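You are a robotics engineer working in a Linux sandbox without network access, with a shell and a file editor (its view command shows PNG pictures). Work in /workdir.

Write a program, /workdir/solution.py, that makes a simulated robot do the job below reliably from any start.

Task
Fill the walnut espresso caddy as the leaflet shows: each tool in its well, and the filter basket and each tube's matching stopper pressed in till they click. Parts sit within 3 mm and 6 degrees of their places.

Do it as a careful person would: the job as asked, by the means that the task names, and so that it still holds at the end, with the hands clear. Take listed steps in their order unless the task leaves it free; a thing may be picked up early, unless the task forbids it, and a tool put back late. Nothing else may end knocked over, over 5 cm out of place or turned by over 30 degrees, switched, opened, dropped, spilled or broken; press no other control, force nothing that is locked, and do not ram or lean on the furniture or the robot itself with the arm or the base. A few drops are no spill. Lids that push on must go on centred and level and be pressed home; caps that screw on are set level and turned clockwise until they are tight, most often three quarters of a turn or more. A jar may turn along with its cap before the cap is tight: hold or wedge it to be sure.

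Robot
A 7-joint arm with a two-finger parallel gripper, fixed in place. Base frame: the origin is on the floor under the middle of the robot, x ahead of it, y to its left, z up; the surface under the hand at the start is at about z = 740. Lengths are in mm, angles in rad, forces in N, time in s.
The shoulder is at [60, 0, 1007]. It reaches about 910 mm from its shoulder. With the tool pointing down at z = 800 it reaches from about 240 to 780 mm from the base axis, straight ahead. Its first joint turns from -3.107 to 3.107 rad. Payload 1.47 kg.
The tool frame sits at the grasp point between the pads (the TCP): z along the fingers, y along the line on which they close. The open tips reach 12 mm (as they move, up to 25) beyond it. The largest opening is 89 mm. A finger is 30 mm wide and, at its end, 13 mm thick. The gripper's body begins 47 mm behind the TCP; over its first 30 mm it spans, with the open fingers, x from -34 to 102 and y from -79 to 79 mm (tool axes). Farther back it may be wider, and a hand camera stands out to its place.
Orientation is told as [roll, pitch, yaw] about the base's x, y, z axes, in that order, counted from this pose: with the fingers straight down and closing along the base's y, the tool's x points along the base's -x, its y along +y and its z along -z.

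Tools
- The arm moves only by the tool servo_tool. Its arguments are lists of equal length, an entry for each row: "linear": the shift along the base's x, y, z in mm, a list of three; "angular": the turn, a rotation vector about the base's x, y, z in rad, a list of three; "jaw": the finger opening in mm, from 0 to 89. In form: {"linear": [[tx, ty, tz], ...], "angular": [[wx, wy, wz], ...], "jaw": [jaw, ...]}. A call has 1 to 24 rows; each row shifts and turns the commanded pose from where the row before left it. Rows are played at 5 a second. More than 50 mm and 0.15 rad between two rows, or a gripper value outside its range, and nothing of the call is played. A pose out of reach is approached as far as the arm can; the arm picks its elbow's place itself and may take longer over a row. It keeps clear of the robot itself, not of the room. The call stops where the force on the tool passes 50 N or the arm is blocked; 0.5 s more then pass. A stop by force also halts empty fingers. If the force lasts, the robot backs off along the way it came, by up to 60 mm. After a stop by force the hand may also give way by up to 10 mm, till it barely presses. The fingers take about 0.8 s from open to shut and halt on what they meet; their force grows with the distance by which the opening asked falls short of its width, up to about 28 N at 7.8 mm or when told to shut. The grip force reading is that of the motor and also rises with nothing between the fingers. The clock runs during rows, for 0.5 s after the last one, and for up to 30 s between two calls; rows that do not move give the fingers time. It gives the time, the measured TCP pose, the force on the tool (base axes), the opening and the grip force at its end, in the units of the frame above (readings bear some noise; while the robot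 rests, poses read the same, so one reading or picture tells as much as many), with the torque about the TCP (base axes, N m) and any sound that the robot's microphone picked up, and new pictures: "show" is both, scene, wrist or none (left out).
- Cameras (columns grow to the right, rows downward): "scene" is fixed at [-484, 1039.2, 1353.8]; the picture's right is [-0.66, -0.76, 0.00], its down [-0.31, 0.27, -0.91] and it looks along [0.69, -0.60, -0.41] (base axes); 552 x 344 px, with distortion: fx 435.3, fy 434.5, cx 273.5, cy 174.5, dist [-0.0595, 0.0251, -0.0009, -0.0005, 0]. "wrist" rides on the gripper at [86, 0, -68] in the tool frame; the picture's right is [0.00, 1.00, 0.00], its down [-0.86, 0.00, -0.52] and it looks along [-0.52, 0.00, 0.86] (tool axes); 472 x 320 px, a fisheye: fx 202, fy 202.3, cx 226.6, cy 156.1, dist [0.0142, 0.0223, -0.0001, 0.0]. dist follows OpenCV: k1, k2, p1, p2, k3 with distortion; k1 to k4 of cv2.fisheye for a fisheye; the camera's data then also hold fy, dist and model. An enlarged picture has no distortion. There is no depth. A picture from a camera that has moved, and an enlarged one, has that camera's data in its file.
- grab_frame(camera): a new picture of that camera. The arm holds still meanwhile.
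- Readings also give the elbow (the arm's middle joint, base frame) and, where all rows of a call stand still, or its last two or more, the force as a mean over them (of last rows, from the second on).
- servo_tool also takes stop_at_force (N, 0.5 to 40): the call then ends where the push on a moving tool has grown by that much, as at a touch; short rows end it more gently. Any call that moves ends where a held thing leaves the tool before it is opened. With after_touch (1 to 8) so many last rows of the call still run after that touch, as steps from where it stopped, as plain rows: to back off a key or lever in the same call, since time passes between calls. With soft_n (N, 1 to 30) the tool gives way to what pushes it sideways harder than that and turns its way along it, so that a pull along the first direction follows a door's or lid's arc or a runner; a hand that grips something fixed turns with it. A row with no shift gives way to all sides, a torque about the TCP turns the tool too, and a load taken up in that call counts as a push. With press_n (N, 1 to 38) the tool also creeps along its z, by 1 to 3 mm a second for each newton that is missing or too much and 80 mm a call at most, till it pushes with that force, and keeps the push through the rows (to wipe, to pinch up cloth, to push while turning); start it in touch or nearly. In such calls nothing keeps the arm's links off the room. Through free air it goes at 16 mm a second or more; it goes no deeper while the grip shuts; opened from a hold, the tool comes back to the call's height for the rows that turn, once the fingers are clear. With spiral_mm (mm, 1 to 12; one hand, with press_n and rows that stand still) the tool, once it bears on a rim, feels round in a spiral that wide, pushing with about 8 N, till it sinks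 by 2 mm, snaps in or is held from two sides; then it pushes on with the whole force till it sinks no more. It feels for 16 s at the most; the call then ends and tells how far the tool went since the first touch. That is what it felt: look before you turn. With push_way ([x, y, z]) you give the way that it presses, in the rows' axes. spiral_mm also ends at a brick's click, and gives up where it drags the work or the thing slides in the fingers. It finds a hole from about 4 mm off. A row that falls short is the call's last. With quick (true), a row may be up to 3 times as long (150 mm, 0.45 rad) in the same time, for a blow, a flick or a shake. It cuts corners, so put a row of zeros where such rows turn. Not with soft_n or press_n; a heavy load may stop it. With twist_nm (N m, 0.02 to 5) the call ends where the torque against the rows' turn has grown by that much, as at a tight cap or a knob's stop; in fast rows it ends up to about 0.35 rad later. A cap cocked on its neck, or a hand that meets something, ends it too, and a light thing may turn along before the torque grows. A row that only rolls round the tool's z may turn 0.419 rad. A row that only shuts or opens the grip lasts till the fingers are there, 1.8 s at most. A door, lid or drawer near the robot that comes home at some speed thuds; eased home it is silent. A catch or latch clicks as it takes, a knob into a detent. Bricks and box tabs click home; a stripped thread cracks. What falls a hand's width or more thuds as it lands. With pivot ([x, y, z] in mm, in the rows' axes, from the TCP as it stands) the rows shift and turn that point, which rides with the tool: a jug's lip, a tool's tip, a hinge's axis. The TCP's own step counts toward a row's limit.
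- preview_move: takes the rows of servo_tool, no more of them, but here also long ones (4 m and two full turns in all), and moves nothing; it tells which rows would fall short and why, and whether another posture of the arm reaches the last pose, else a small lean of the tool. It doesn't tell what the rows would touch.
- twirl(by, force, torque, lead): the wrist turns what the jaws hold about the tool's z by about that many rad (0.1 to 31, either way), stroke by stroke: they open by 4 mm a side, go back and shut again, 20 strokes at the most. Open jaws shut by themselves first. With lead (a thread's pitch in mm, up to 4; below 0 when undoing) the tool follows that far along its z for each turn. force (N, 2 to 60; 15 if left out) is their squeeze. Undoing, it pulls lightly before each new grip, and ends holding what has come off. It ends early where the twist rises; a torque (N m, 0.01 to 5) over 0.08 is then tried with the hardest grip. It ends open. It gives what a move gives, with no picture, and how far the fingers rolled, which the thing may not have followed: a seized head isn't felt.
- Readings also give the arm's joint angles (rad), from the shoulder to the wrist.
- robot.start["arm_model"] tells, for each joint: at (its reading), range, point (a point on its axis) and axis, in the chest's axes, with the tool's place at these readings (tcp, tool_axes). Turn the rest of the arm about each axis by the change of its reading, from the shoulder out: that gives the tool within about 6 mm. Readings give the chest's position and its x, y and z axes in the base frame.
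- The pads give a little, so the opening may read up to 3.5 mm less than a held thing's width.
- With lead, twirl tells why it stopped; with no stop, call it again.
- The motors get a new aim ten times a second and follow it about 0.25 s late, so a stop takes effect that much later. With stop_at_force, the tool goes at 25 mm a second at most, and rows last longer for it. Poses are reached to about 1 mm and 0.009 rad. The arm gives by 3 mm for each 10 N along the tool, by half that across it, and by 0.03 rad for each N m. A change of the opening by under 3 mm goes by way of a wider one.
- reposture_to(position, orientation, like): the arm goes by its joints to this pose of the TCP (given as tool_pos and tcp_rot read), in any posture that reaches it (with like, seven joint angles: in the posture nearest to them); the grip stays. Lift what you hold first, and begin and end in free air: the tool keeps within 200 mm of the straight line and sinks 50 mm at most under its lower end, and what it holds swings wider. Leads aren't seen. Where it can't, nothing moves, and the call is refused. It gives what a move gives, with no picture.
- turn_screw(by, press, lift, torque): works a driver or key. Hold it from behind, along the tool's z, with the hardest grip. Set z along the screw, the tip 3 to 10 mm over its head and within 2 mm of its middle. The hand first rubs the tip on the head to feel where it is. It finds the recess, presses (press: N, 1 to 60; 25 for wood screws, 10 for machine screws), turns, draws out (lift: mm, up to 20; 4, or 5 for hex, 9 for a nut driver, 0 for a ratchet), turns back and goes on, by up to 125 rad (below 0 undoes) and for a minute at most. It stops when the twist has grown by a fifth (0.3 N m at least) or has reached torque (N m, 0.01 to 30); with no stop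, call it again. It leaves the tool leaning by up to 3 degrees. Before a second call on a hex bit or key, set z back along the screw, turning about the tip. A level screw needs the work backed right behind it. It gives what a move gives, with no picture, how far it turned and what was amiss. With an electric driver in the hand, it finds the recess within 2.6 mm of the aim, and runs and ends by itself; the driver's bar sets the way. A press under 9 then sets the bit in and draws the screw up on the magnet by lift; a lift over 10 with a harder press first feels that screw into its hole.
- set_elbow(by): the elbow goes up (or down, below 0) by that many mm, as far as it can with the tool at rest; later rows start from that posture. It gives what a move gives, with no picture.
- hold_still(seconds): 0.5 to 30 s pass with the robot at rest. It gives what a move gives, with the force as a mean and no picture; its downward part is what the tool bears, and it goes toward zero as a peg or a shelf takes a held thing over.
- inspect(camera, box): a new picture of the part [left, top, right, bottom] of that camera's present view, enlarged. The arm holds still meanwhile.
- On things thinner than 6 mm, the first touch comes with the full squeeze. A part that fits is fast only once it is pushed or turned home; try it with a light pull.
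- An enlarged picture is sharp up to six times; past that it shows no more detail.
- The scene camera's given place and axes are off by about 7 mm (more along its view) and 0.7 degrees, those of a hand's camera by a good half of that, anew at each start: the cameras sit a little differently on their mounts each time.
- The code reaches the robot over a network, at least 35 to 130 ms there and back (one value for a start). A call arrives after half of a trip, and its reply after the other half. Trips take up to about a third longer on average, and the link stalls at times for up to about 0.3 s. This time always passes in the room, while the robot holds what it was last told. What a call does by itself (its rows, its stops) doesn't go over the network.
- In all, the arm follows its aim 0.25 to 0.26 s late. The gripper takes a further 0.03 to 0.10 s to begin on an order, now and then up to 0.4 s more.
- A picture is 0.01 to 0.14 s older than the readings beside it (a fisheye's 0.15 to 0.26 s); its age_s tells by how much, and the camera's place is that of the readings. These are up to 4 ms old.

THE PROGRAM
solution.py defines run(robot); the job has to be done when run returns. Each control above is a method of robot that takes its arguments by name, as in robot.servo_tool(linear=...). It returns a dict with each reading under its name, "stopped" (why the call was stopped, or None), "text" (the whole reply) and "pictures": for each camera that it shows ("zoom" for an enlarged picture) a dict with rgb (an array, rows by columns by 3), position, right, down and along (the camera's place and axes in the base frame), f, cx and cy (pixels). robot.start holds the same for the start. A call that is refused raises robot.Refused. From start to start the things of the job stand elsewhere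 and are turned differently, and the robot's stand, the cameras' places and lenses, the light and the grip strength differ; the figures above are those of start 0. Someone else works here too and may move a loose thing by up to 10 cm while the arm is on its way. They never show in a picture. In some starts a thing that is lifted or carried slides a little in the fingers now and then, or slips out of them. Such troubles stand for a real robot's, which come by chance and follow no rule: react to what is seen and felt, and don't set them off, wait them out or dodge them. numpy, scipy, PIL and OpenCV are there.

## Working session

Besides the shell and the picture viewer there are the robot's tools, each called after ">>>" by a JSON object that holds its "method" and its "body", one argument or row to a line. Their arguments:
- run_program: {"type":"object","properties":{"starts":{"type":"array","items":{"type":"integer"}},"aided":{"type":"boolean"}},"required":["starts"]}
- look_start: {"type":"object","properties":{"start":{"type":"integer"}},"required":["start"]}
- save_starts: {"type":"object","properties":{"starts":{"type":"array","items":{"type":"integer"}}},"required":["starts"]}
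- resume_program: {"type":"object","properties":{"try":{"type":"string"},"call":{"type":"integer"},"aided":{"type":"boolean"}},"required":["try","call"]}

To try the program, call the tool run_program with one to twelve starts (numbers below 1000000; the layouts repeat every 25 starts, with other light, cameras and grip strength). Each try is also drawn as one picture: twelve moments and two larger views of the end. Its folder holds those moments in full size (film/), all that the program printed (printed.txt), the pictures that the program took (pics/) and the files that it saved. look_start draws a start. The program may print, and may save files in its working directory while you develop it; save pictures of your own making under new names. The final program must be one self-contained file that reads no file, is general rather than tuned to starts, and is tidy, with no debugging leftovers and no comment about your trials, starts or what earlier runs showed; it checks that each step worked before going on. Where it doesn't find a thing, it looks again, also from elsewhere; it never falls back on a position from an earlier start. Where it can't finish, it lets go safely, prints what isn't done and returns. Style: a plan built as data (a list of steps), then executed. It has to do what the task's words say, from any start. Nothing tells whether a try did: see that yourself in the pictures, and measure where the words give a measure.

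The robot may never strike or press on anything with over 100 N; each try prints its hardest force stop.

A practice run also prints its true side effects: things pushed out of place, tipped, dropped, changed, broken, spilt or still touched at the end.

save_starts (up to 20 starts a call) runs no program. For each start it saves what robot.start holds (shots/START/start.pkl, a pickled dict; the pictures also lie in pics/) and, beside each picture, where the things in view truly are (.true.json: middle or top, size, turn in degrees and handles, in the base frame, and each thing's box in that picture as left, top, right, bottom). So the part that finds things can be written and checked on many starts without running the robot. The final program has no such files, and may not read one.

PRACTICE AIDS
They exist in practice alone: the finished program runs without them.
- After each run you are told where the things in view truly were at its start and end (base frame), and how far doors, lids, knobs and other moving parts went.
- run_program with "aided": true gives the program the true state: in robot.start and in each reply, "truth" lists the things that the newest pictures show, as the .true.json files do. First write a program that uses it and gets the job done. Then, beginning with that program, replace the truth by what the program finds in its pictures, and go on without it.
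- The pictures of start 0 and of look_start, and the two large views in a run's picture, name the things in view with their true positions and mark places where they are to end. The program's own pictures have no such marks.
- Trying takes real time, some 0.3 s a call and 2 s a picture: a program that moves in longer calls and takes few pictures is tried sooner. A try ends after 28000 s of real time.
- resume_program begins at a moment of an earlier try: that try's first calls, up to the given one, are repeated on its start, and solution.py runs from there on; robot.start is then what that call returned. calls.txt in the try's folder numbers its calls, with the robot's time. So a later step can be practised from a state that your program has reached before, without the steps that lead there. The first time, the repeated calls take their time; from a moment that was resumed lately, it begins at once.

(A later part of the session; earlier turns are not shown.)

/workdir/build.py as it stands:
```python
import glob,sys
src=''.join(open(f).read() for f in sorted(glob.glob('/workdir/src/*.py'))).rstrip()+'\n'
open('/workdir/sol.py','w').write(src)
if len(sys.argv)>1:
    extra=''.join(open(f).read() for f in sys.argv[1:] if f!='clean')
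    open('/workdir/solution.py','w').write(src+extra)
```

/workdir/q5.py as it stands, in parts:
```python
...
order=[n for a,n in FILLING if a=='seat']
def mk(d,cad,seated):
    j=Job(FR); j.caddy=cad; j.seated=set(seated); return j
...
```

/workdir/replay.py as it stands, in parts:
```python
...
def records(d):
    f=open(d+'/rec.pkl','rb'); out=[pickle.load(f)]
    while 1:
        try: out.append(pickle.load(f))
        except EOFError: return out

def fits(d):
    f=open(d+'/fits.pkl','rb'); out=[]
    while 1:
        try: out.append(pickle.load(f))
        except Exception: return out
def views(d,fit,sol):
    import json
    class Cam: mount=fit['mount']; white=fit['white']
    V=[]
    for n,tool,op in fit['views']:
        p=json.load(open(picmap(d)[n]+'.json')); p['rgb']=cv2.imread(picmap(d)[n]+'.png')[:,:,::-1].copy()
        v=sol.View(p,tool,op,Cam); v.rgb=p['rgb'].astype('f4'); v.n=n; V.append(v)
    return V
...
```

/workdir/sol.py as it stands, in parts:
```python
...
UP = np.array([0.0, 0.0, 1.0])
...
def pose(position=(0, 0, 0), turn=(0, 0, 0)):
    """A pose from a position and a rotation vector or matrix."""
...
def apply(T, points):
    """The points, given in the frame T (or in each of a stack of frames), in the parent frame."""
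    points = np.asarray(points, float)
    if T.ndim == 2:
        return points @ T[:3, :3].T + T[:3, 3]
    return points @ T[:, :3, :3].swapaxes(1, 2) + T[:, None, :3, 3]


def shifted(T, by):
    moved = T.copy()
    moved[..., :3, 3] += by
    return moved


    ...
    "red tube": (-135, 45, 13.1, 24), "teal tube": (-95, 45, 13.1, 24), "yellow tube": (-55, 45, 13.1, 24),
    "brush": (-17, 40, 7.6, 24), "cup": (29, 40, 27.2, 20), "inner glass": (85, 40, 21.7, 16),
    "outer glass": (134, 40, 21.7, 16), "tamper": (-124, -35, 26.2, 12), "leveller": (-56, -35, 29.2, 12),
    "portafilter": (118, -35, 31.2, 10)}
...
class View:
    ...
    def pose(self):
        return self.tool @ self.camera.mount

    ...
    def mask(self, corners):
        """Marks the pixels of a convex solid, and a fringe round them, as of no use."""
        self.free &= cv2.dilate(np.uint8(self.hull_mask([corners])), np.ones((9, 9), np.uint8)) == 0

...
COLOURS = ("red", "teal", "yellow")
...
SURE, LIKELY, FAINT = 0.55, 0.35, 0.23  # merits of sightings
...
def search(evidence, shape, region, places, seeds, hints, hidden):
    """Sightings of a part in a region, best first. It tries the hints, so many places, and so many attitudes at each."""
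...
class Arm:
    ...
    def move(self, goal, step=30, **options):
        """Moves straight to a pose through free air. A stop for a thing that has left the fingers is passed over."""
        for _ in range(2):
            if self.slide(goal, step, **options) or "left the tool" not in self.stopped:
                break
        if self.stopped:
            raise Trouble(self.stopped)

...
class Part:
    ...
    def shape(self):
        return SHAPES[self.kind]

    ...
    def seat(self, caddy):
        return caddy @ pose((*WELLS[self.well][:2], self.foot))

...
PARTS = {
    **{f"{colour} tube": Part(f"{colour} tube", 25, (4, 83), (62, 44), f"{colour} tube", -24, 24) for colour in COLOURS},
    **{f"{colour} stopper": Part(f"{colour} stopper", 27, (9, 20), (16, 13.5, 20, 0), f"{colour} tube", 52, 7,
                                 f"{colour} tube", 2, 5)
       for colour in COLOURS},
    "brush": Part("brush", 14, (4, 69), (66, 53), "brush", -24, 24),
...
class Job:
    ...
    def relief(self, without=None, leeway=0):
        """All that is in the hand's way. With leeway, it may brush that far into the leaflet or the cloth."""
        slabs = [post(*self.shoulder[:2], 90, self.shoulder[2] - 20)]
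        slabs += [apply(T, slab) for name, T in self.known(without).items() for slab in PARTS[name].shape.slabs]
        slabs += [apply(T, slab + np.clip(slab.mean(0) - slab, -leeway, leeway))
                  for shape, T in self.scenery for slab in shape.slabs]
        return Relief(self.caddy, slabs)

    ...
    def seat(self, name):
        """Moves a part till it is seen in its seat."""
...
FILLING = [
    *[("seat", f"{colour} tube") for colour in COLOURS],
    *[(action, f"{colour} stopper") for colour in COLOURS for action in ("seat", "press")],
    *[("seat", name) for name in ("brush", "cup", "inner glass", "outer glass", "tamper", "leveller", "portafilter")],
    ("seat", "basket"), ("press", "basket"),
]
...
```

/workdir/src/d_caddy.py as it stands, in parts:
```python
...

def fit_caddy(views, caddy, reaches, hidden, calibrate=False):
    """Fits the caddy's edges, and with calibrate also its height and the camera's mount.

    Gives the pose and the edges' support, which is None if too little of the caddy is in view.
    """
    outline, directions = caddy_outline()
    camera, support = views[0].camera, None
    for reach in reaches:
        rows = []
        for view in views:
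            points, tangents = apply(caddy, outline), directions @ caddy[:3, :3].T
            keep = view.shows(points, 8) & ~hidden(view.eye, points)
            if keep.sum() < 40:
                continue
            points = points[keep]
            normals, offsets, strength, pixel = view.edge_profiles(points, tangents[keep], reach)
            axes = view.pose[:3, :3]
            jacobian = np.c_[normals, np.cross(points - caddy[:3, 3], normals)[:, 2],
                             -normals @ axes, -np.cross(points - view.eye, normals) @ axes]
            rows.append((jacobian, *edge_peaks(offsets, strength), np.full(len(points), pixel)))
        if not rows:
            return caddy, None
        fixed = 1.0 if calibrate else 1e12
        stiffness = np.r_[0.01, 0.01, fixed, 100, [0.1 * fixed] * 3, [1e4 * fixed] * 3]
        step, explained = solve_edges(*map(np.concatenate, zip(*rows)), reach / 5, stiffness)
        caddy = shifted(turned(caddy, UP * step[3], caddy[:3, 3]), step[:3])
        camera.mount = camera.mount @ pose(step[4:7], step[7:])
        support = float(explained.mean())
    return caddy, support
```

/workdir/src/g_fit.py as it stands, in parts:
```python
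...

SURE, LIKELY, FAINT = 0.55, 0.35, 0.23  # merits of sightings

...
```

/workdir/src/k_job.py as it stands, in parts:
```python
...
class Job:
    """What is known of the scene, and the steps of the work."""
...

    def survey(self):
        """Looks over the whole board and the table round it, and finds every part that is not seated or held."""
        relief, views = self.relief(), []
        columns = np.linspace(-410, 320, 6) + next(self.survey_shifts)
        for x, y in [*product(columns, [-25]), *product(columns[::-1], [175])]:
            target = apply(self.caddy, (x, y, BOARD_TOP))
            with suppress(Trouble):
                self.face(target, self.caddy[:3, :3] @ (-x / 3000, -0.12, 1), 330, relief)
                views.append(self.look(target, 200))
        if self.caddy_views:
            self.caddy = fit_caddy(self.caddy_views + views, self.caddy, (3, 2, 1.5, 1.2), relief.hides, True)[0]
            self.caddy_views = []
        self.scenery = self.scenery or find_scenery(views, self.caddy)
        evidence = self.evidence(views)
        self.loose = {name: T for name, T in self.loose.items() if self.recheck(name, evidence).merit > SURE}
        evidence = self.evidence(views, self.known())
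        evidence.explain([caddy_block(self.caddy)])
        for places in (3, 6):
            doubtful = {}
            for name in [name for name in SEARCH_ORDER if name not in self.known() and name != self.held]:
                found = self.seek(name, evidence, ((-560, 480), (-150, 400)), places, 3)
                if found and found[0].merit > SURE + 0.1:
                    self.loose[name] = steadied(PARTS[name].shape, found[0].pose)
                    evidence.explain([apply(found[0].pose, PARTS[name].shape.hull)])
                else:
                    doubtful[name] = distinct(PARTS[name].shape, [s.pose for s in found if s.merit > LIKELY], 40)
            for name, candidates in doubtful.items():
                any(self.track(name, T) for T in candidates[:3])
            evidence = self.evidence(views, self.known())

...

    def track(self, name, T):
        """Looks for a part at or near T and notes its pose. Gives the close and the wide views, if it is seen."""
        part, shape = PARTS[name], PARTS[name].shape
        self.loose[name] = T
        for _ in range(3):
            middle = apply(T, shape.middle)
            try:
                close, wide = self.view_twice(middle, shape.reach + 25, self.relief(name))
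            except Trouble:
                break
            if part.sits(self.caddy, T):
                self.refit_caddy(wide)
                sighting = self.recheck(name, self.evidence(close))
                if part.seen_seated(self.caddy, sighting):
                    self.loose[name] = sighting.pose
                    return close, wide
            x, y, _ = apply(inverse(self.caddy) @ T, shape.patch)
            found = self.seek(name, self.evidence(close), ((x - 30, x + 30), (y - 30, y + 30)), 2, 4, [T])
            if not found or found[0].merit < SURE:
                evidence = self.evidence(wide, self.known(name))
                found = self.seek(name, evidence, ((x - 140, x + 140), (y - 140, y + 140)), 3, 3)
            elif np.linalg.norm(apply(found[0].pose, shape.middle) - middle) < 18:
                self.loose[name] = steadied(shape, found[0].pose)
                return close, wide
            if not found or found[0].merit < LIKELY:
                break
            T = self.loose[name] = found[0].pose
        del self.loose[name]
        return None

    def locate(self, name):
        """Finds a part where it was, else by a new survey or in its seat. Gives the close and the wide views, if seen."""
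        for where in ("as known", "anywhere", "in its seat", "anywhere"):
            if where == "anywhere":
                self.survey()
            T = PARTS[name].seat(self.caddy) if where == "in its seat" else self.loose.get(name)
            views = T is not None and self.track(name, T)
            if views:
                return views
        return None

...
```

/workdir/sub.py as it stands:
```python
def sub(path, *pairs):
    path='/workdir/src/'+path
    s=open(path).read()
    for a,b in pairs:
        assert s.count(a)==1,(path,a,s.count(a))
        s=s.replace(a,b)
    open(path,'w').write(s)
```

```bash
cd /workdir; python3 - <<'E'
from replay import *
for d in sorted(glob.glob('runs/01[3-9]_*'))[::4]:
    R=records(d); print(d,'truth' in R[0],end='; ')
R=records(glob.glob('runs/018_*')[0])
for i,r in enumerate(R):
    if i>100 and r[0]=='inspect':
        print(i,r[2]['truth']); break
E
```

```text
runs/013_start201 False; runs/013_start208 False; runs/013_start216 False; runs/014_start200 True; runs/014_start211 True; runs/014_start221 True; runs/015_start226 False; runs/015_start233 False; runs/015_start241 False; runs/016_start245 True; runs/016_start255 True; runs/017_start275 False; runs/017_start279 False; runs/017_start283 False; runs/018_start287 True; runs/018_start294 True; runs/019_start312 False; runs/019_start316 False; runs/019_start320 False; 101 [{'name': 'yellow bean tube', 'centre': [381.0, 559.0, 794.0], 'size': [25.0, 25.0, 85.0], 'yaw': -39.0, 'tilt': 0, 'foot_top_z': [752.0, 837.0]}, {'name': 'red bean tube', 'centre': [369.0, 432.0, 800.0], 'size': [25.0, 25.0, 85.0], 'yaw': 30.0, 'tilt': 0, 'foot_top_z': [758.0, 843.0]}, {'name': 'teal bean tube', 'centre': [590.0, 144.0, 794.0], 'size': [25.0, 25.0, 85.0], 'yaw': 53.0, 'tilt':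 0, 'foot_top_z': [752.0, 837.0]}, {'name': 'basket brush', 'centre': [589.0, 384.0, 806.0], 'size': [14.0, 14.0, 108.0], 'yaw': -45.0, 'tilt': 0, 'foot_top_z': [752.0, 860.0]}, {'name': 'black dosing cup', 'centre': [319.0, 531.0, 781.0], 'size': [53.0, 53.0, 58.0], 'yaw': 40.0, 'tilt': 0, 'foot_top_z': [752.0, 810.0]}, {'name': 'shot glass', 'centre': [559.0, 335.0, 780.0], 'size': [42.0, 42.0, 56.0], 'yaw': -133.0, 'tilt': 0, 'foot_top_z': [752.0, 808.0]}, {'name': 'shot glass', 'centre': [539.0, 590.0, 761.0], 'size': [42.0, 42.0, 56.0], 'yaw': 137.0, 'tilt': 90, 'foot_top_z': [737.0, 784.0]}, {'name': 'coffee tamper', 'centre': [225.0, 443.0, 789.0], 'size': [51.0, 51.0, 74.0], 'yaw': 147.0, 'tilt': 0, 'foot_top_z': [752.0, 825.0]}, {'name': 'copper coffee leveller', 'centre': [223.0, 658.0, 764.0], 'size': [57.0, 57.0, 34.0], 'yaw': -24.0, 'tilt': 17, 'foot_top_z': [737.0, 792.0]}, {'name': 'portafilter', 'centre': [743.0, 185.0, 766.0], 'size': [168.0, 70.0, 34.0], 'yaw': 106.0, 'tilt': 6, 'foot_top_z': [741.0, 792.0]}, {'name': 'yellow tube stopper', 'centre': [622.0, 445.0, 752.0], 'size': [27.0, 27.0, 21.0], 'yaw': -19.0, 'tilt': 9, 'foot_top_z': [739.0, 765.0]}, {'name': 'red tube stopper', 'centre': [181.0, 479.0, 762.0], 'size': [27.0, 27.0, 21.0], 'yaw': 38.0, 'tilt': 0, 'foot_top_z': [752.0, 773.0]}, {'name': 'teal tube stopper', 'centre': [307.0, 749.0, 750.0], 'size': [27.0, 27.0, 21.0], 'yaw': -26.0, 'tilt': 0, 'foot_top_z': [740.0, 761.0]}, {'name': 'filter basket', 'centre': [630.0, 40.0, 765.0], 'size': [59.0, 59.0, 26.0], 'yaw': 92.0, 'tilt': 0, 'foot_top_z': [752.0, 778.0]}, {'name': 'walnut espresso caddy', 'centre': [432.0, 305.0, 774.0], 'size': [324.0, 152.0, 44.0], 'yaw': -45.0, 'tilt': 0, 'foot_top_z': [752.0, 796.0]}, {'name': 'espresso caddy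 board', 'centre': [476.0, 349.0, 756.0], 'size': [760.0, 320.0, 32.0], 'yaw': -45.0, 'tilt': 0, 'foot_top_z': [740.0, 772.0]}]
```

```bash
cd /workdir; cat > r3.py <<'E'
import re,glob,sys,numpy as np,sol
from sol import *
from replay import *
np.set_printoptions(suppress=True,linewidth=200,precision=2)
key={'red tube':'red bean tube','teal tube':'teal bean tube','yellow tube':'yellow bean tube','brush':'basket brush','cup':'black dosing cup','tamper':'coffee tamper','leveller':'copper coffee leveller',**{f'{c} stopper':f'{c} tube stopper' for c in COLOURS}}
A=[]
for d in sorted(g for p in ('014','016','018') for g in glob.glob(f'runs/{p}_*')):
    R=records(d); F=fits(d); prev=None
    for i,f in enumerate(F):
        if f['kind']!='caddy': continue
        if len(f['views'])==1 and F[i-1]['kind']=='held' and F[i-1]['name'] in key:
            h=F[i-1]; n=h['name']; part=PARTS[n]; c=f['views'][0][0]
            t=[x for x in R[c][2]['truth'] if x['name']==key[n]]
            later=[x for r in R[c+8:c+22] if r[0]=='inspect' for x in r[2]['truth'] if x['name']==key[n]]
            if t and later and later[0]['tilt']<3:
                est=apply(h['T'],part.shape.middle)[:2]; s0=part.seat(prev)[:2,3]; s1=part.seat(f['T'])[:2,3]
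                cad=[x for x in R[c][2]['truth'] if x['name']=='walnut espresso caddy']
                true=np.array(t[0]['centre'][:2])-later[0]['centre'][:2]
                if np.linalg.norm(true)<5: A.append(np.r_[true-(est-s0),s0-s1])
        prev=f['T']
A=np.array(A); e,c=A[:,:2],A[:,2:]
print(len(A),'slope',(e*c).sum()/(c*c).sum(),'+-',e.std()/np.sqrt((c*c).sum()))
for k in (0,.25,.5,.75,1): print(k,np.sqrt(((e-k*c)**2).sum(1).mean()))
E
python3 r3.py
```

```text
263 slope 0.8670531241658426 +- 0.08174032592644863
0 0.8990582976933159
0.25 0.8503573743029874
0.5 0.8164637342874264
0.75 0.7992633600863346
1 0.7998339403534064
```

```bash
cd /workdir; python3 - <<'E'
from sub import sub
sub('d_caddy.py',('''    camera, support = views[0].camera, None
    for reach''','''    stiffness = np.r_[0.01, 0.01, 1, 100, [0.1] * 3, [1e4] * 3] if calibrate else np.r_[8, 8, 1e12, 1e6, [1e12] * 6]
    camera, before, support = views[0].camera, caddy, None
    for reach'''),
('''            return caddy, None
        fixed = 1.0 if calibrate else 1e12
        stiffness = np.r_[0.01, 0.01, fixed, 100, [0.1 * fixed] * 3, [1e4 * fixed] * 3]
''','''            return before, None
'''))
E
python3 build.py; cat > r4.py <<'E'
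from q5 import *
import pickle,inspect
key={'red tube':'red bean tube','teal tube':'teal bean tube','yellow tube':'yellow bean tube','brush':'basket brush','cup':'black dosing cup','tamper':'coffee tamper','leveller':'copper coffee leveller',**{f'{c} stopper':f'{c} tube stopper' for c in COLOURS}}
src=inspect.getsource(fit_caddy)
VAR={}
for k,y in ((0.01,100),(8,1e6),(30,1e6),(8,1e7),(30,1e8),(80,1e8)):
    g=dict(sol.__dict__); exec(src.replace('8, 8, 1e12, 1e6',f'{k}, {k}, 1e12, {y}'),g); VAR[k,y]=g['fit_caddy']
A=[];B=[]
for d in sorted(g for p in sys.argv[1:] for g in glob.glob(f'runs/{p}_*')):
    R=records(d); F=fits(d); prev=None; aided='truth' in R[0]
    for i,f in enumerate(F):
        if f['kind']!='caddy': continue
        if len(f['views'])==1 and F[i-1]['kind']=='held':
            h=F[i-1]; n=h['name']; c=f['views'][0][0]
            if n=='glass': n=min(('inner glass','outer glass'),key=lambda m:np.linalg.norm((PARTS[m].seat(prev)-h['T'])[:2,3]))
            part=PARTS[n]; v=views(d,f,sol)[0]; v.mask(apply(h['T'],part.shape.hull))
            j=mk(d,prev,order[:order.index(n)]); hid=j.relief().hides; s0=part.seat(prev)[:2,3]
            cs=[s0-part.seat(fc([v],prev,(4,2.5,1.5,1.2),hid)[0])[:2,3] for fc in VAR.values()]
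            B.append((n,np.linalg.norm(cs,axis=1)))
            if aided and n in key:
                t=[x for x in R[c][2]['truth'] if x['name']==key[n]]
                later=[x for r in R[c+8:c+22] if r[0]=='inspect' for x in r[2]['truth'] if x['name']==key[n]]
                if t and later and later[0]['tilt']<3:
                    true=np.array(t[0]['centre'][:2])-later[0]['centre'][:2]
                    if np.linalg.norm(true)<5: e=true-(apply(h['T'],part.shape.middle)[:2]-s0); A.append(np.linalg.norm(e-np.r_[[[0,0]],cs],axis=1))
        prev=f['T']
np.set_printoptions(precision=2)
print(list(VAR))
if A: A=np.array(A); print('rms',np.sqrt((A**2).mean(0)),'max',A.max(0))
for n in order:
    b=np.array([x for m,x in B if m==n]); print(n,len(b),np.sqrt((b**2).mean(0)),b.max(0))
E
(python3 r4.py 014 016 018 > v/r4a.txt &  python3 r4.py 015 017 019 > v/r4b.txt; wait); cat v/r4a.txt v/r4b.txt
```

```text
[(0.01, 100), (8, 1000000.0), (30, 1000000.0), (8, 10000000.0), (30, 100000000.0), (80, 100000000.0)]
red tube 35 [0.54 0.54 0.55 0.56 0.56 0.56] [2.49 2.53 2.59 2.59 2.61 2.6 ]
teal tube 35 [0.47 0.47 0.47 0.48 0.49 0.49] [0.81 0.81 0.81 0.8  0.8  0.8 ]
yellow tube 35 [0.46 0.45 0.45 0.45 0.46 0.45] [0.97 0.97 0.97 0.99 1.   0.99]
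red stopper 35 [0.51 0.51 0.51 0.51 0.51 0.51] [2.1  2.09 2.1  2.06 2.02 2.02]
teal stopper 35 [0.41 0.4  0.4  0.39 0.38 0.38] [1.1  1.1  1.11 1.13 1.14 1.14]
yellow stopper 35 [0.46 0.43 0.42 0.42 0.42 0.4 ] [1.61 1.27 1.23 1.19 1.14 1.13]
brush 36 [0.44 0.44 0.44 0.44 0.44 0.43] [1.47 1.47 1.47 1.46 1.46 1.44]
cup 35 [0.48 0.48 0.48 0.47 0.47 0.46] [1.23 1.22 1.22 1.23 1.23 1.22]
inner glass 35 [0.4  0.4  0.4  0.41 0.42 0.42] [1.62 1.62 1.62 1.62 1.63 1.62]
outer glass 35 [0.52 0.51 0.5  0.49 0.48 0.46] [1.24 1.23 1.23 1.29 1.3  1.2 ]
tamper 35 [0.9  0.52 0.52 0.53 0.5  0.46] [4.7  1.78 1.68 1.74 1.43 1.01]
leveller 35 [0.58 0.57 0.57 0.56 0.55 0.54] [1.58 1.58 1.57 1.59 1.59 1.56]
portafilter 35 [0.71 0.6  0.57 0.6  0.56 0.41] [1.86 1.82 1.79 1.81 1.74 0.72]
basket 33 [0.42 0.43 0.42 0.43 0.43 0.37] [1.47 1.62 1.56 1.72 1.62 1.26]Traceback (most recent call last):
  File "/workdir/r4.py", line 16, in <module>
    part=PARTS[n]; v=views(d,f,sol)[0]; v.mask(apply(h['T'],part.shape.hull))
                     ~~~~~^^^^^^^^^
  File "/workdir/replay.py", line 40, in views
    p=json.load(open(picmap(d)[n]+'.json')); p['rgb']=cv2.imread(picmap(d)[n]+'.png')[:,:,::-1].copy()
                     ~~~~~~~~~^^^
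KeyError: 77
```

```bash
cd /workdir; ls runs/016_*/pics | wc -l; ls runs/018_*/pics | wc -l; (python3 r4.py 016 > v/r4a.txt &  python3 r4.py 018 > v/r4b.txt; wait); head -2 v/r4a.txt v/r4b.txt; df -h /workdir | tail -1
```

```text
4923
4033
==> v/r4a.txt <==
[(0.01, 100), (8, 1000000.0), (30, 1000000.0), (8, 10000000.0), (30, 100000000.0), (80, 100000000.0)]
rms [0.93 0.82 0.82 0.81 0.81 0.81 0.81] max [1.82 1.53 1.52 1.52 1.49 1.48 1.48]

==> v/r4b.txt <==
[(0.01, 100), (8, 1000000.0), (30, 1000000.0), (8, 10000000.0), (30, 100000000.0), (80, 100000000.0)]
rms [0.83 0.73 0.73 0.73 0.74 0.74 0.74] max [1.42 1.58 1.59 1.58 1.59 1.59 1.59]
/dev/vda        252G  5.3G   76G   7% /
```

```bash
cd /workdir; cat > r5.py <<'E'
from q5 import *
import pickle,inspect
src=inspect.getsource(fit_caddy)
VAR={}
for k,y in ((0.01,100),(8,1e6),(80,1e6),(80,1e7),(80,1e8)):
    g=dict(sol.__dict__); exec(src.replace('8, 8, 1e12, 1e6',f'{k}, {k}, 1e12, {y}'),g); VAR[k,y]=g['fit_caddy']
np.set_printoptions(precision=2)
rng=np.random.default_rng(0); A={}
for d in sorted(glob.glob('runs/017_*'))[:4]:
    F=[f for f in fits(d) if f['kind']=='caddy' and len(f['views'])==2]
    for i,f in enumerate(F[:13]):
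        V=views(d,f,sol); C=f['T']; hid=mk(d,C,order[:i+1]).relief().hides; P=[(-135,45,0),(118,-35,0)]
        for mag in (1,2,3,4.5):
            a=rng.random()*6.28; T=C@pose((mag*.7*np.cos(a),mag*.7*np.sin(a),0),UP*mag*.7/130*rng.choice([-1,1]))
            r=[fc(V,T,(4,2.5,1.5,1.2),hid) for fc in VAR.values()]
            A.setdefault(mag,[]).append([(np.linalg.norm(apply(x,P)-apply(C,P),axis=1).max(),s or 0) for x,s in r])
print(list(VAR))
for m,a in A.items():
    a=np.array(a); print(m,'med',np.median(a[...,0],0),'max',a[...,0].max(0),'bad unnoticed',((a[...,0]>1)&(a[...,1]>FAINT)).sum(0),'of',len(a))
E
python3 r5.py
```

```text
[(0.01, 100), (8, 1000000.0), (80, 1000000.0), (80, 10000000.0), (80, 100000000.0)]
1 med [0.01 0.02 0.02 0.45 0.82] max [0.08 0.12 0.15 0.68 1.  ] bad unnoticed [0 0 0 0 1] of 52
2 med [0.01 0.03 0.03 0.96 1.71] max [0.1  0.11 0.21 1.41 2.06] bad unnoticed [ 0  0  0 21 52] of 52
3 med [0.01 0.05 0.05 1.81 2.84] max [0.12 0.18 0.28 2.64 3.3 ] bad unnoticed [ 0  0  0 50 52] of 52
4.5 med [0.01 0.1  0.61 4.29 4.74] max [0.11 0.67 5.89 5.85 5.89] bad unnoticed [ 0  0 22 52 52] of 52
```

```bash
cd /workdir; python3 - <<'E'
from sub import sub
sub('d_caddy.py',('''    stiffness = np.r_[0.01, 0.01, 1, 100, [0.1] * 3, [1e4] * 3] if calibrate else np.r_[8, 8, 1e12, 1e6, [1e12] * 6]
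''','''    shift, turn = (0.01, 100) if len(views) > 1 else (80, 1e8)  # one view alone may only nudge it
    fixed = 1.0 if calibrate else 1e12
    stiffness = np.r_[shift, shift, fixed, turn, [0.1 * fixed] * 3, [1e4 * fixed] * 3]
'''))
E
python3 build.py; python3 m1.py "[(323,[550,562,565,573,581,625])]" 3; cat > r6.py <<'E'
import re,glob,sys,numpy as np
S={}
for d in sorted(g for p in sys.argv[1:] for g in glob.glob(f'runs/{p}_*')):
    Ls=open(d+'/trace.txt').read().split('\n')
    for i,l in enumerate(Ls):
        m=re.search(r'^\s*(\d+).*seek (.*) 2 \[(.*?)\] t(\S+) c(\S+) e(\S+)',l)
        if m and not ('seek '+m[2]+' 2' in Ls[i-1] and Ls[i-1].split()[0]==m[1]):
            me=float(m[6])+.5*min(float(m[5]),.5)
            if 0.35<me<0.6: print(d[5:8],d[-3:],m[1],m[2],m[3],m[4],'c',m[5],'e',m[6],'m%.2f'%me)
E
python3 r6.py 016 017 018 019 | awk '{k=$2" "$4" "$5; if (c[k]++<3) print}' | head -70
```

```text
016 245 96 red tube -135.2   45.   -24.3 0.3 c -0.11 e 0.63 m0.57
016 245 1027 cup -256.6 -227.7   -9.5 80.9 c -0.12 e 0.60 m0.54
016 250 849 basket 311.6 -15.9   0.4 91.5 c 0.67 e 0.20 m0.45
016 253 121 teal tube -94.7  44.8  64.1 174.3 c -0.27 e 0.64 m0.51
016 253 605 outer glass 168.4  52.5  24.3 89.0 c 0.18 e 0.32 m0.41
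016 253 613 outer glass 172.9  54.7  20.1 95.3 c 0.24 e 0.28 m0.40
016 253 621 outer glass 173.3  52.9  17.1 90.2 c 0.22 e 0.27 m0.38
016 255 420 cup -226.6 -257.6    1.5 104.0 c -0.01 e 0.50 m0.49
016 255 500 cup -260.6 -228.6    9.7 170.2 c 0.08 e 0.32 m0.36
016 261 155 teal tube -116.6   47.9   76.4 164.2 c -0.22 e 0.48 m0.37
016 261 616 tamper -24.2 -78.1  29.4 104.6 c 0.14 e 0.28 m0.35
016 261 832 basket 197.  -35.2  -5.7 82.8 c 0.52 e 0.22 m0.47
016 261 840 basket 195.9 -31.4  -5.3 81.2 c 0.47 e 0.23 m0.46
016 261 848 basket 197.5 -32.8  -7.1 82.9 c 0.53 e 0.24 m0.49
016 261 908 basket 197.1 -30.2  -5.6 81.9 c 0.49 e 0.22 m0.46
016 261 916 basket 196. -30.  -6. 80.4 c 0.46 e 0.26 m0.49
016 261 924 basket 191.4 -24.9  23.  91.5 c 0.26 e 0.23 m0.36
016 261 932 basket 195.7 -30.6  -6.4 80.7 c 0.50 e 0.24 m0.49
016 261 940 basket 193.8 -38.1  -8.6 77.8 c 0.25 e 0.26 m0.39
016 261 984 basket 198.4 -27.2  -3.9 92.5 c 0.55 e 0.28 m0.53
016 261 992 basket 196.8 -30.9  -4.7 81.2 c 0.45 e 0.24 m0.46
016 261 1000 basket 197.3 -31.7  -6.1 82.5 c 0.54 e 0.23 m0.48
016 261 1008 basket 199.  -30.1  -6.4 88.1 c 0.61 e 0.27 m0.52
016 261 1016 basket 195.6 -35.7  -8.9 79.6 c 0.41 e 0.24 m0.44
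016 261 1024 basket 188.6 -18.6  21.3 86.0 c 0.36 e 0.23 m0.41
016 261 1088 basket 194.7 -36.1  -8.8 78.7 c 0.38 e 0.24 m0.43
016 261 1096 basket 198.4 -40.7  -5.5 87.5 c 0.50 e 0.25 m0.50
016 261 1104 basket 197.6 -31.3  -5.8 85.2 c 0.61 e 0.23 m0.48
016 261 1112 basket 196.  -36.2  -6.7 81.5 c 0.46 e 0.24 m0.47
016 261 1120 basket 196.  -30.2  -4.6 81.4 c 0.48 e 0.25 m0.49
016 261 1128 basket 196.8 -32.4  -6.9 82.0 c 0.50 e 0.24 m0.49
016 261 1172 basket 194.7 -35.9  -8.8 79.5 c 0.42 e 0.26 m0.47
016 261 1180 basket 196.8 -30.4  -4.  82.8 c 0.49 e 0.24 m0.48
016 261 1188 basket 189.7 -23.3  24.8 86.8 c 0.38 e 0.23 m0.42
016 261 1196 basket 195.4 -37.4  -6.9 80.3 c 0.42 e 0.24 m0.45
016 261 1204 basket 195.8 -35.5  -8.7 80.0 c 0.43 e 0.23 m0.45
016 261 1212 basket 195.6 -34.3  -7.6 80.1 c 0.49 e 0.25 m0.49
016 261 1256 basket 195.6 -29.6  -6.2 80.7 c 0.47 e 0.25 m0.48
016 261 1264 basket 196.5 -33.6  -7.2 80.9 c 0.51 e 0.25 m0.50
016 261 1272 basket 195.9 -34.2  -7.7 80.1 c 0.48 e 0.25 m0.49
016 261 1280 basket 195.8 -33.5  -7.3 80.6 c 0.50 e 0.27 m0.52
016 261 1288 basket 196.3 -30.2  -4.6 82.3 c 0.48 e 0.25 m0.49
016 261 1296 basket 196.4 -34.4  -8.2 80.6 c 0.46 e 0.24 m0.47
016 261 1340 basket 200.  -32.2  -2.7 88.7 c 0.47 e 0.25 m0.48
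016 261 1348 basket 196.5 -34.1  -7.6 82.2 c 0.51 e 0.25 m0.50
016 261 1356 basket 196.2 -33.8  -7.3 81.3 c 0.51 e 0.27 m0.52
016 261 1364 basket 195.2 -27.5   1.5 89.6 c 0.64 e 0.25 m0.50
016 261 1372 basket 195.9 -33.8  -7.1 80.9 c 0.47 e 0.26 m0.49
016 261 1380 basket 195.2 -37.2  -8.2 79.6 c 0.39 e 0.23 m0.43
016 261 1460 basket 191.4 -25.6  22.7 86.0 c 0.42 e 0.23 m0.44
016 261 1468 basket 196.5 -30.9  -4.1 82.1 c 0.49 e 0.25 m0.49
016 261 1476 basket 194.7 -42.9  -6.3 78.1 c 0.40 e 0.21 m0.41
016 261 1484 basket 204.7 -32.8   7.3 102.7 c 0.09 e 0.31 m0.35
016 261 1492 basket 190.3 -23.6  21.2 87.4 c 0.43 e 0.21 m0.42
016 261 1500 basket 195.7 -33.6  -8.4 80.3 c 0.49 e 0.26 m0.51
016 263 122 teal tube -95.8  44.7  64.2 174.9 c -0.32 e 0.68 m0.52
016 263 533 tamper -196.2   33.4    4.8 107.9 c 0.64 e 0.32 m0.57
016 264 122 teal tube 151.6 179.8 -23.5 68.2 c 0.36 e 0.34 m0.52
017 282 434 tamper -274.1  138.3  -30.1 0.1 c 0.40 e 0.36 m0.56
018 290 596 basket 211.6 -47.7  -7.1 53.4 c 0.57 e 0.14 m0.39
018 290 604 basket 221.2 -37.1 -12.6 61.1 c 0.38 e 0.23 m0.42
018 290 612 basket 220.6 -37.  -15.3 59.1 c 0.40 e 0.24 m0.44
018 290 656 basket 221.8 -35.7 -12.2 62.6 c 0.41 e 0.20 m0.41
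018 290 664 basket 222.4 -36.5 -10.8 60.3 c 0.35 e 0.20 m0.38
018 290 672 basket 226.9 -30.5 -13.8 62.8 c 0.45 e 0.19 m0.42
018 290 680 basket 222.2 -35.5 -12.2 63.3 c 0.43 e 0.20 m0.42
018 290 688 basket 221.  -36.9 -14.  60.3 c 0.42 e 0.24 m0.45
018 290 696 basket 221.2 -36.2 -13.7 60.9 c 0.41 e 0.24 m0.44
018 290 712 basket 222.8 -36.7 -13.  57.7 c 0.36 e 0.21 m0.39
018 290 720 basket 220.6 -37.1  -9.9 62.6 c 0.54 e 0.19 m0.44
```

View /workdir/v/a.png

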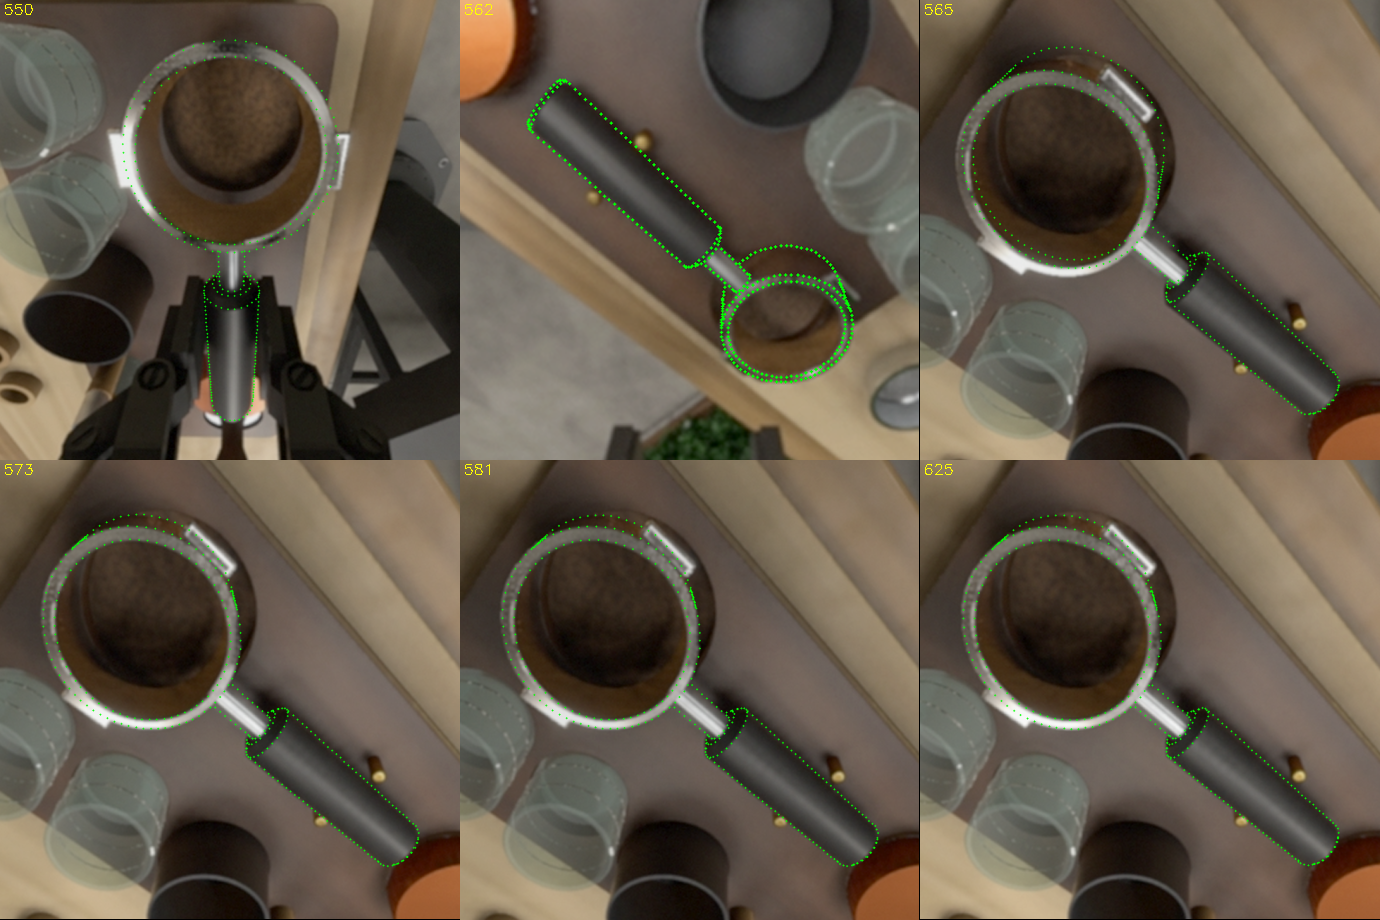

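```bash
cd /workdir; python3 - <<'E'
from sub import sub
sub('g_fit.py',('SURE, LIKELY, FAINT = 0.55, 0.35, 0.23','SURE, FAIR, LIKELY, FAINT = 0.55, 0.45, 0.35, 0.23'))
sub('k_job.py',('def survey(self):','def survey(self, bar=SURE):'),
('any(self.track(name, T) for T in candidates[:3])','any(self.track(name, T, bar) for T in candidates[:3])'),
('def track(self, name, T):','def track(self, name, T, bar=SURE):'),
('if not found or found[0].merit < SURE:\n                evidence','if not found or found[0].merit < bar:\n                evidence'),
('''        for where in ("as known", "anywhere", "in its seat", "anywhere"):
            if where == "anywhere":
                self.survey()''','''        for where, bar in (("as known", SURE), ("anywhere", SURE), ("in its seat", FAIR), ("anywhere", FAIR)):
            if where == "anywhere":
                self.survey(bar)'''),
('self.track(name, T)\n            if views','self.track(name, T, bar)\n            if views'))
E
cat > dev3.py <<'E'

# ======== resume hook
_UPTO = 'portafilter'
_fc = Job.find_caddy
def _fc2(j):
    if not j.seated:
        names = [s[1] for s in FILLING if s[0] == 'seat']
        j.arm.move(shifted(j.arm.aim, UP * 120), 15)
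        _fc(j); j.seated = set(names[:names.index(_UPTO)]); j.clicked = {n for n in j.seated if 'stopper' in n}
    else: _fc(j)
Job.find_caddy = _fc2
E
python3 build.py dev.py dev3.py; sed -n 553,560p runs/019_start323/calls.txt
```

```text
553 972.1 s servo_tool
554 977.3 s servo_tool
555 978.4 s hold_still
556 979.4 s servo_tool
557 980.4 s servo_tool
558 983.0 s servo_tool
559 986.3 s reposture_to
560 987.4 s hold_still
```

>>> {"method": "resume_program", "body": {
  "try": "019_start323",
  "call": 557
}}

```text
start 323: the program crashed; ended at 983 s after 0 calls; force stops 0; side effects: none; picture: runs/020_start323/film.png
truly, at the start (base frame, mm): yellow bean tube middle [351.0, 593.0, 782.0], turned 5.0 degrees; red bean tube middle [504.0, 335.0, 794.0], turned 103.0 degrees; teal bean tube middle [700.0, 164.0, 794.0], turned 82.0 degrees; basket brush middle [660.0, 243.0, 806.0], turned -45.0 degrees; black dosing cup middle [546.0, 455.0, 777.0], turned -129.0 degrees; shot glass middle [181.0, 316.0, 774.0], turned -149.0 degrees; shot glass middle [844.0, 38.0, 780.0], turned -36.0 degrees; coffee tamper middle [291.0, 265.0, 789.0], turned -124.0 degrees; copper coffee leveller middle [346.0, 330.0, 769.0], turned -110.0 degrees; portafilter middle [753.0, 15.0, 769.0], turned -45.0 degrees; yellow tube stopper middle [224.0, 470.0, 750.0], turned -77.0 degrees; red tube stopper middle [402.0, 427.0, 762.0], turned -15.0 degrees; teal tube stopper middle [250.0, 346.0, 762.0], turned 169.0 degrees; filter basket middle [661.0, -18.0, 765.0], turned -26.0 degrees; walnut espresso caddy middle [503.0, 164.0, 774.0], turned -45.0 degrees; espresso caddy board middle [547.0, 207.0, 756.0], turned -45.0 degrees
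truly, at the end (base frame, mm): yellow bean tube middle [495.0, 234.0, 800.0], turned 33.0 degrees; red bean tube middle [439.0, 291.0, 800.0], turned 146.0 degrees; teal bean tube middle [468.0, 262.0, 800.0], turned 40.0 degrees; basket brush middle [519.0, 204.0, 812.0], turned -100.0 degrees; black dosing cup middle [552.0, 172.0, 791.0], turned 175.0 degrees; shot glass middle [591.0, 132.0, 794.0], turned 107.0 degrees; shot glass middle [626.0, 97.0, 794.0], turned -93.0 degrees; coffee tamper middle [390.0, 227.0, 807.0], turned 176.0 degrees; copper coffee leveller middle [439.0, 179.0, 787.0], turned 3.0 degrees; portafilter middle [528.0, 87.0, 794.0], turned -45.0 degrees; yellow tube stopper middle [495.0, 234.0, 845.0], turned 100.0 degrees; red tube stopper middle [439.0, 291.0, 845.0], turned -166.0 degrees; teal tube stopper middle [468.0, 262.0, 845.0], turned -24.0 degrees; filter basket middle [661.0, -18.0, 765.0], turned -26.0 degrees; walnut espresso caddy middle [503.0, 164.0, 774.0], turned -45.0 degrees; espresso caddy board middle [547.0, 207.0, 756.0], turned -45.0 degrees
Traceback (most recent call last):
  File "solution.py", line 1765, in run
    try: _run(Tap(robot, rec))
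         ~~~~^^^^^^^^^^^^^^^^^
  File "solution.py", line 1685, in run
    job = Job(robot)
  File "solution.py", line 1233, in __init__
    self.arm = Arm(robot)
               ~~~^^^^^^^
  File "solution.py", line 887, in __init__
    self.camera = Camera(robot.start["pictures"]["wrist"])
                         ~~~~~~~~~~~~~~~~~~~~~~~^^^^^^^^^
KeyError: 'wrist'
```

```bash
cd /workdir; cat >> dev3.py <<'E'
_run3 = run
def run(robot):
    robot.start['pictures'] = robot.grab_frame(camera='wrist')['pictures']
    _run3(robot)
E
python3 build.py dev.py dev3.py
```

```text
(no output)
```

>>> {"method": "resume_program", "body": {
  "try": "019_start323",
  "call": 557
}}

```text
start 323: the program ran to its end; ended at 1334 s after 184 calls; force stops 0; side effects: none; picture: runs/021_start323/film.png
truly, at the start (base frame, mm): yellow bean tube middle [351.0, 593.0, 782.0], turned 5.0 degrees; red bean tube middle [504.0, 335.0, 794.0], turned 103.0 degrees; teal bean tube middle [700.0, 164.0, 794.0], turned 82.0 degrees; basket brush middle [660.0, 243.0, 806.0], turned -45.0 degrees; black dosing cup middle [546.0, 455.0, 777.0], turned -129.0 degrees; shot glass middle [181.0, 316.0, 774.0], turned -149.0 degrees; shot glass middle [844.0, 38.0, 780.0], turned -36.0 degrees; coffee tamper middle [291.0, 265.0, 789.0], turned -124.0 degrees; copper coffee leveller middle [346.0, 330.0, 769.0], turned -110.0 degrees; portafilter middle [753.0, 15.0, 769.0], turned -45.0 degrees; yellow tube stopper middle [224.0, 470.0, 750.0], turned -77.0 degrees; red tube stopper middle [402.0, 427.0, 762.0], turned -15.0 degrees; teal tube stopper middle [250.0, 346.0, 762.0], turned 169.0 degrees; filter basket middle [661.0, -18.0, 765.0], turned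 -26.0 degrees; walnut espresso caddy middle [503.0, 164.0, 774.0], turned -45.0 degrees; espresso caddy board middle [547.0, 207.0, 756.0], turned -45.0 degrees
truly, at the end (base frame, mm): yellow bean tube middle [495.0, 235.0, 800.0], turned 33.0 degrees; red bean tube middle [439.0, 291.0, 800.0], turned 146.0 degrees; teal bean tube middle [468.0, 262.0, 800.0], turned 40.0 degrees; basket brush middle [519.0, 204.0, 812.0], turned -100.0 degrees; black dosing cup middle [552.0, 172.0, 791.0], turned 175.0 degrees; shot glass middle [591.0, 132.0, 794.0], turned 107.0 degrees; shot glass middle [626.0, 97.0, 794.0], turned -93.0 degrees; coffee tamper middle [390.0, 227.0, 807.0], turned 176.0 degrees; copper coffee leveller middle [439.0, 179.0, 787.0], turned 3.0 degrees; portafilter middle [524.0, 93.0, 789.0], turned -46.0 degrees; yellow tube stopper middle [495.0, 234.0, 845.0], turned 100.0 degrees; red tube stopper middle [439.0, 291.0, 845.0], turned -166.0 degrees; teal tube stopper middle [468.0, 262.0, 845.0], turned -24.0 degrees; filter basket middle [561.0, 55.0, 792.0], turned 8.0 degrees; walnut espresso caddy middle [503.0, 164.0, 774.0], turned -45.0 degrees; espresso caddy board middle [547.0, 207.0, 756.0], turned -45.0 degrees
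The caddy is filled.
```

```bash
cd /workdir; python3 build.py dev.py
```

```text
(no output)
```

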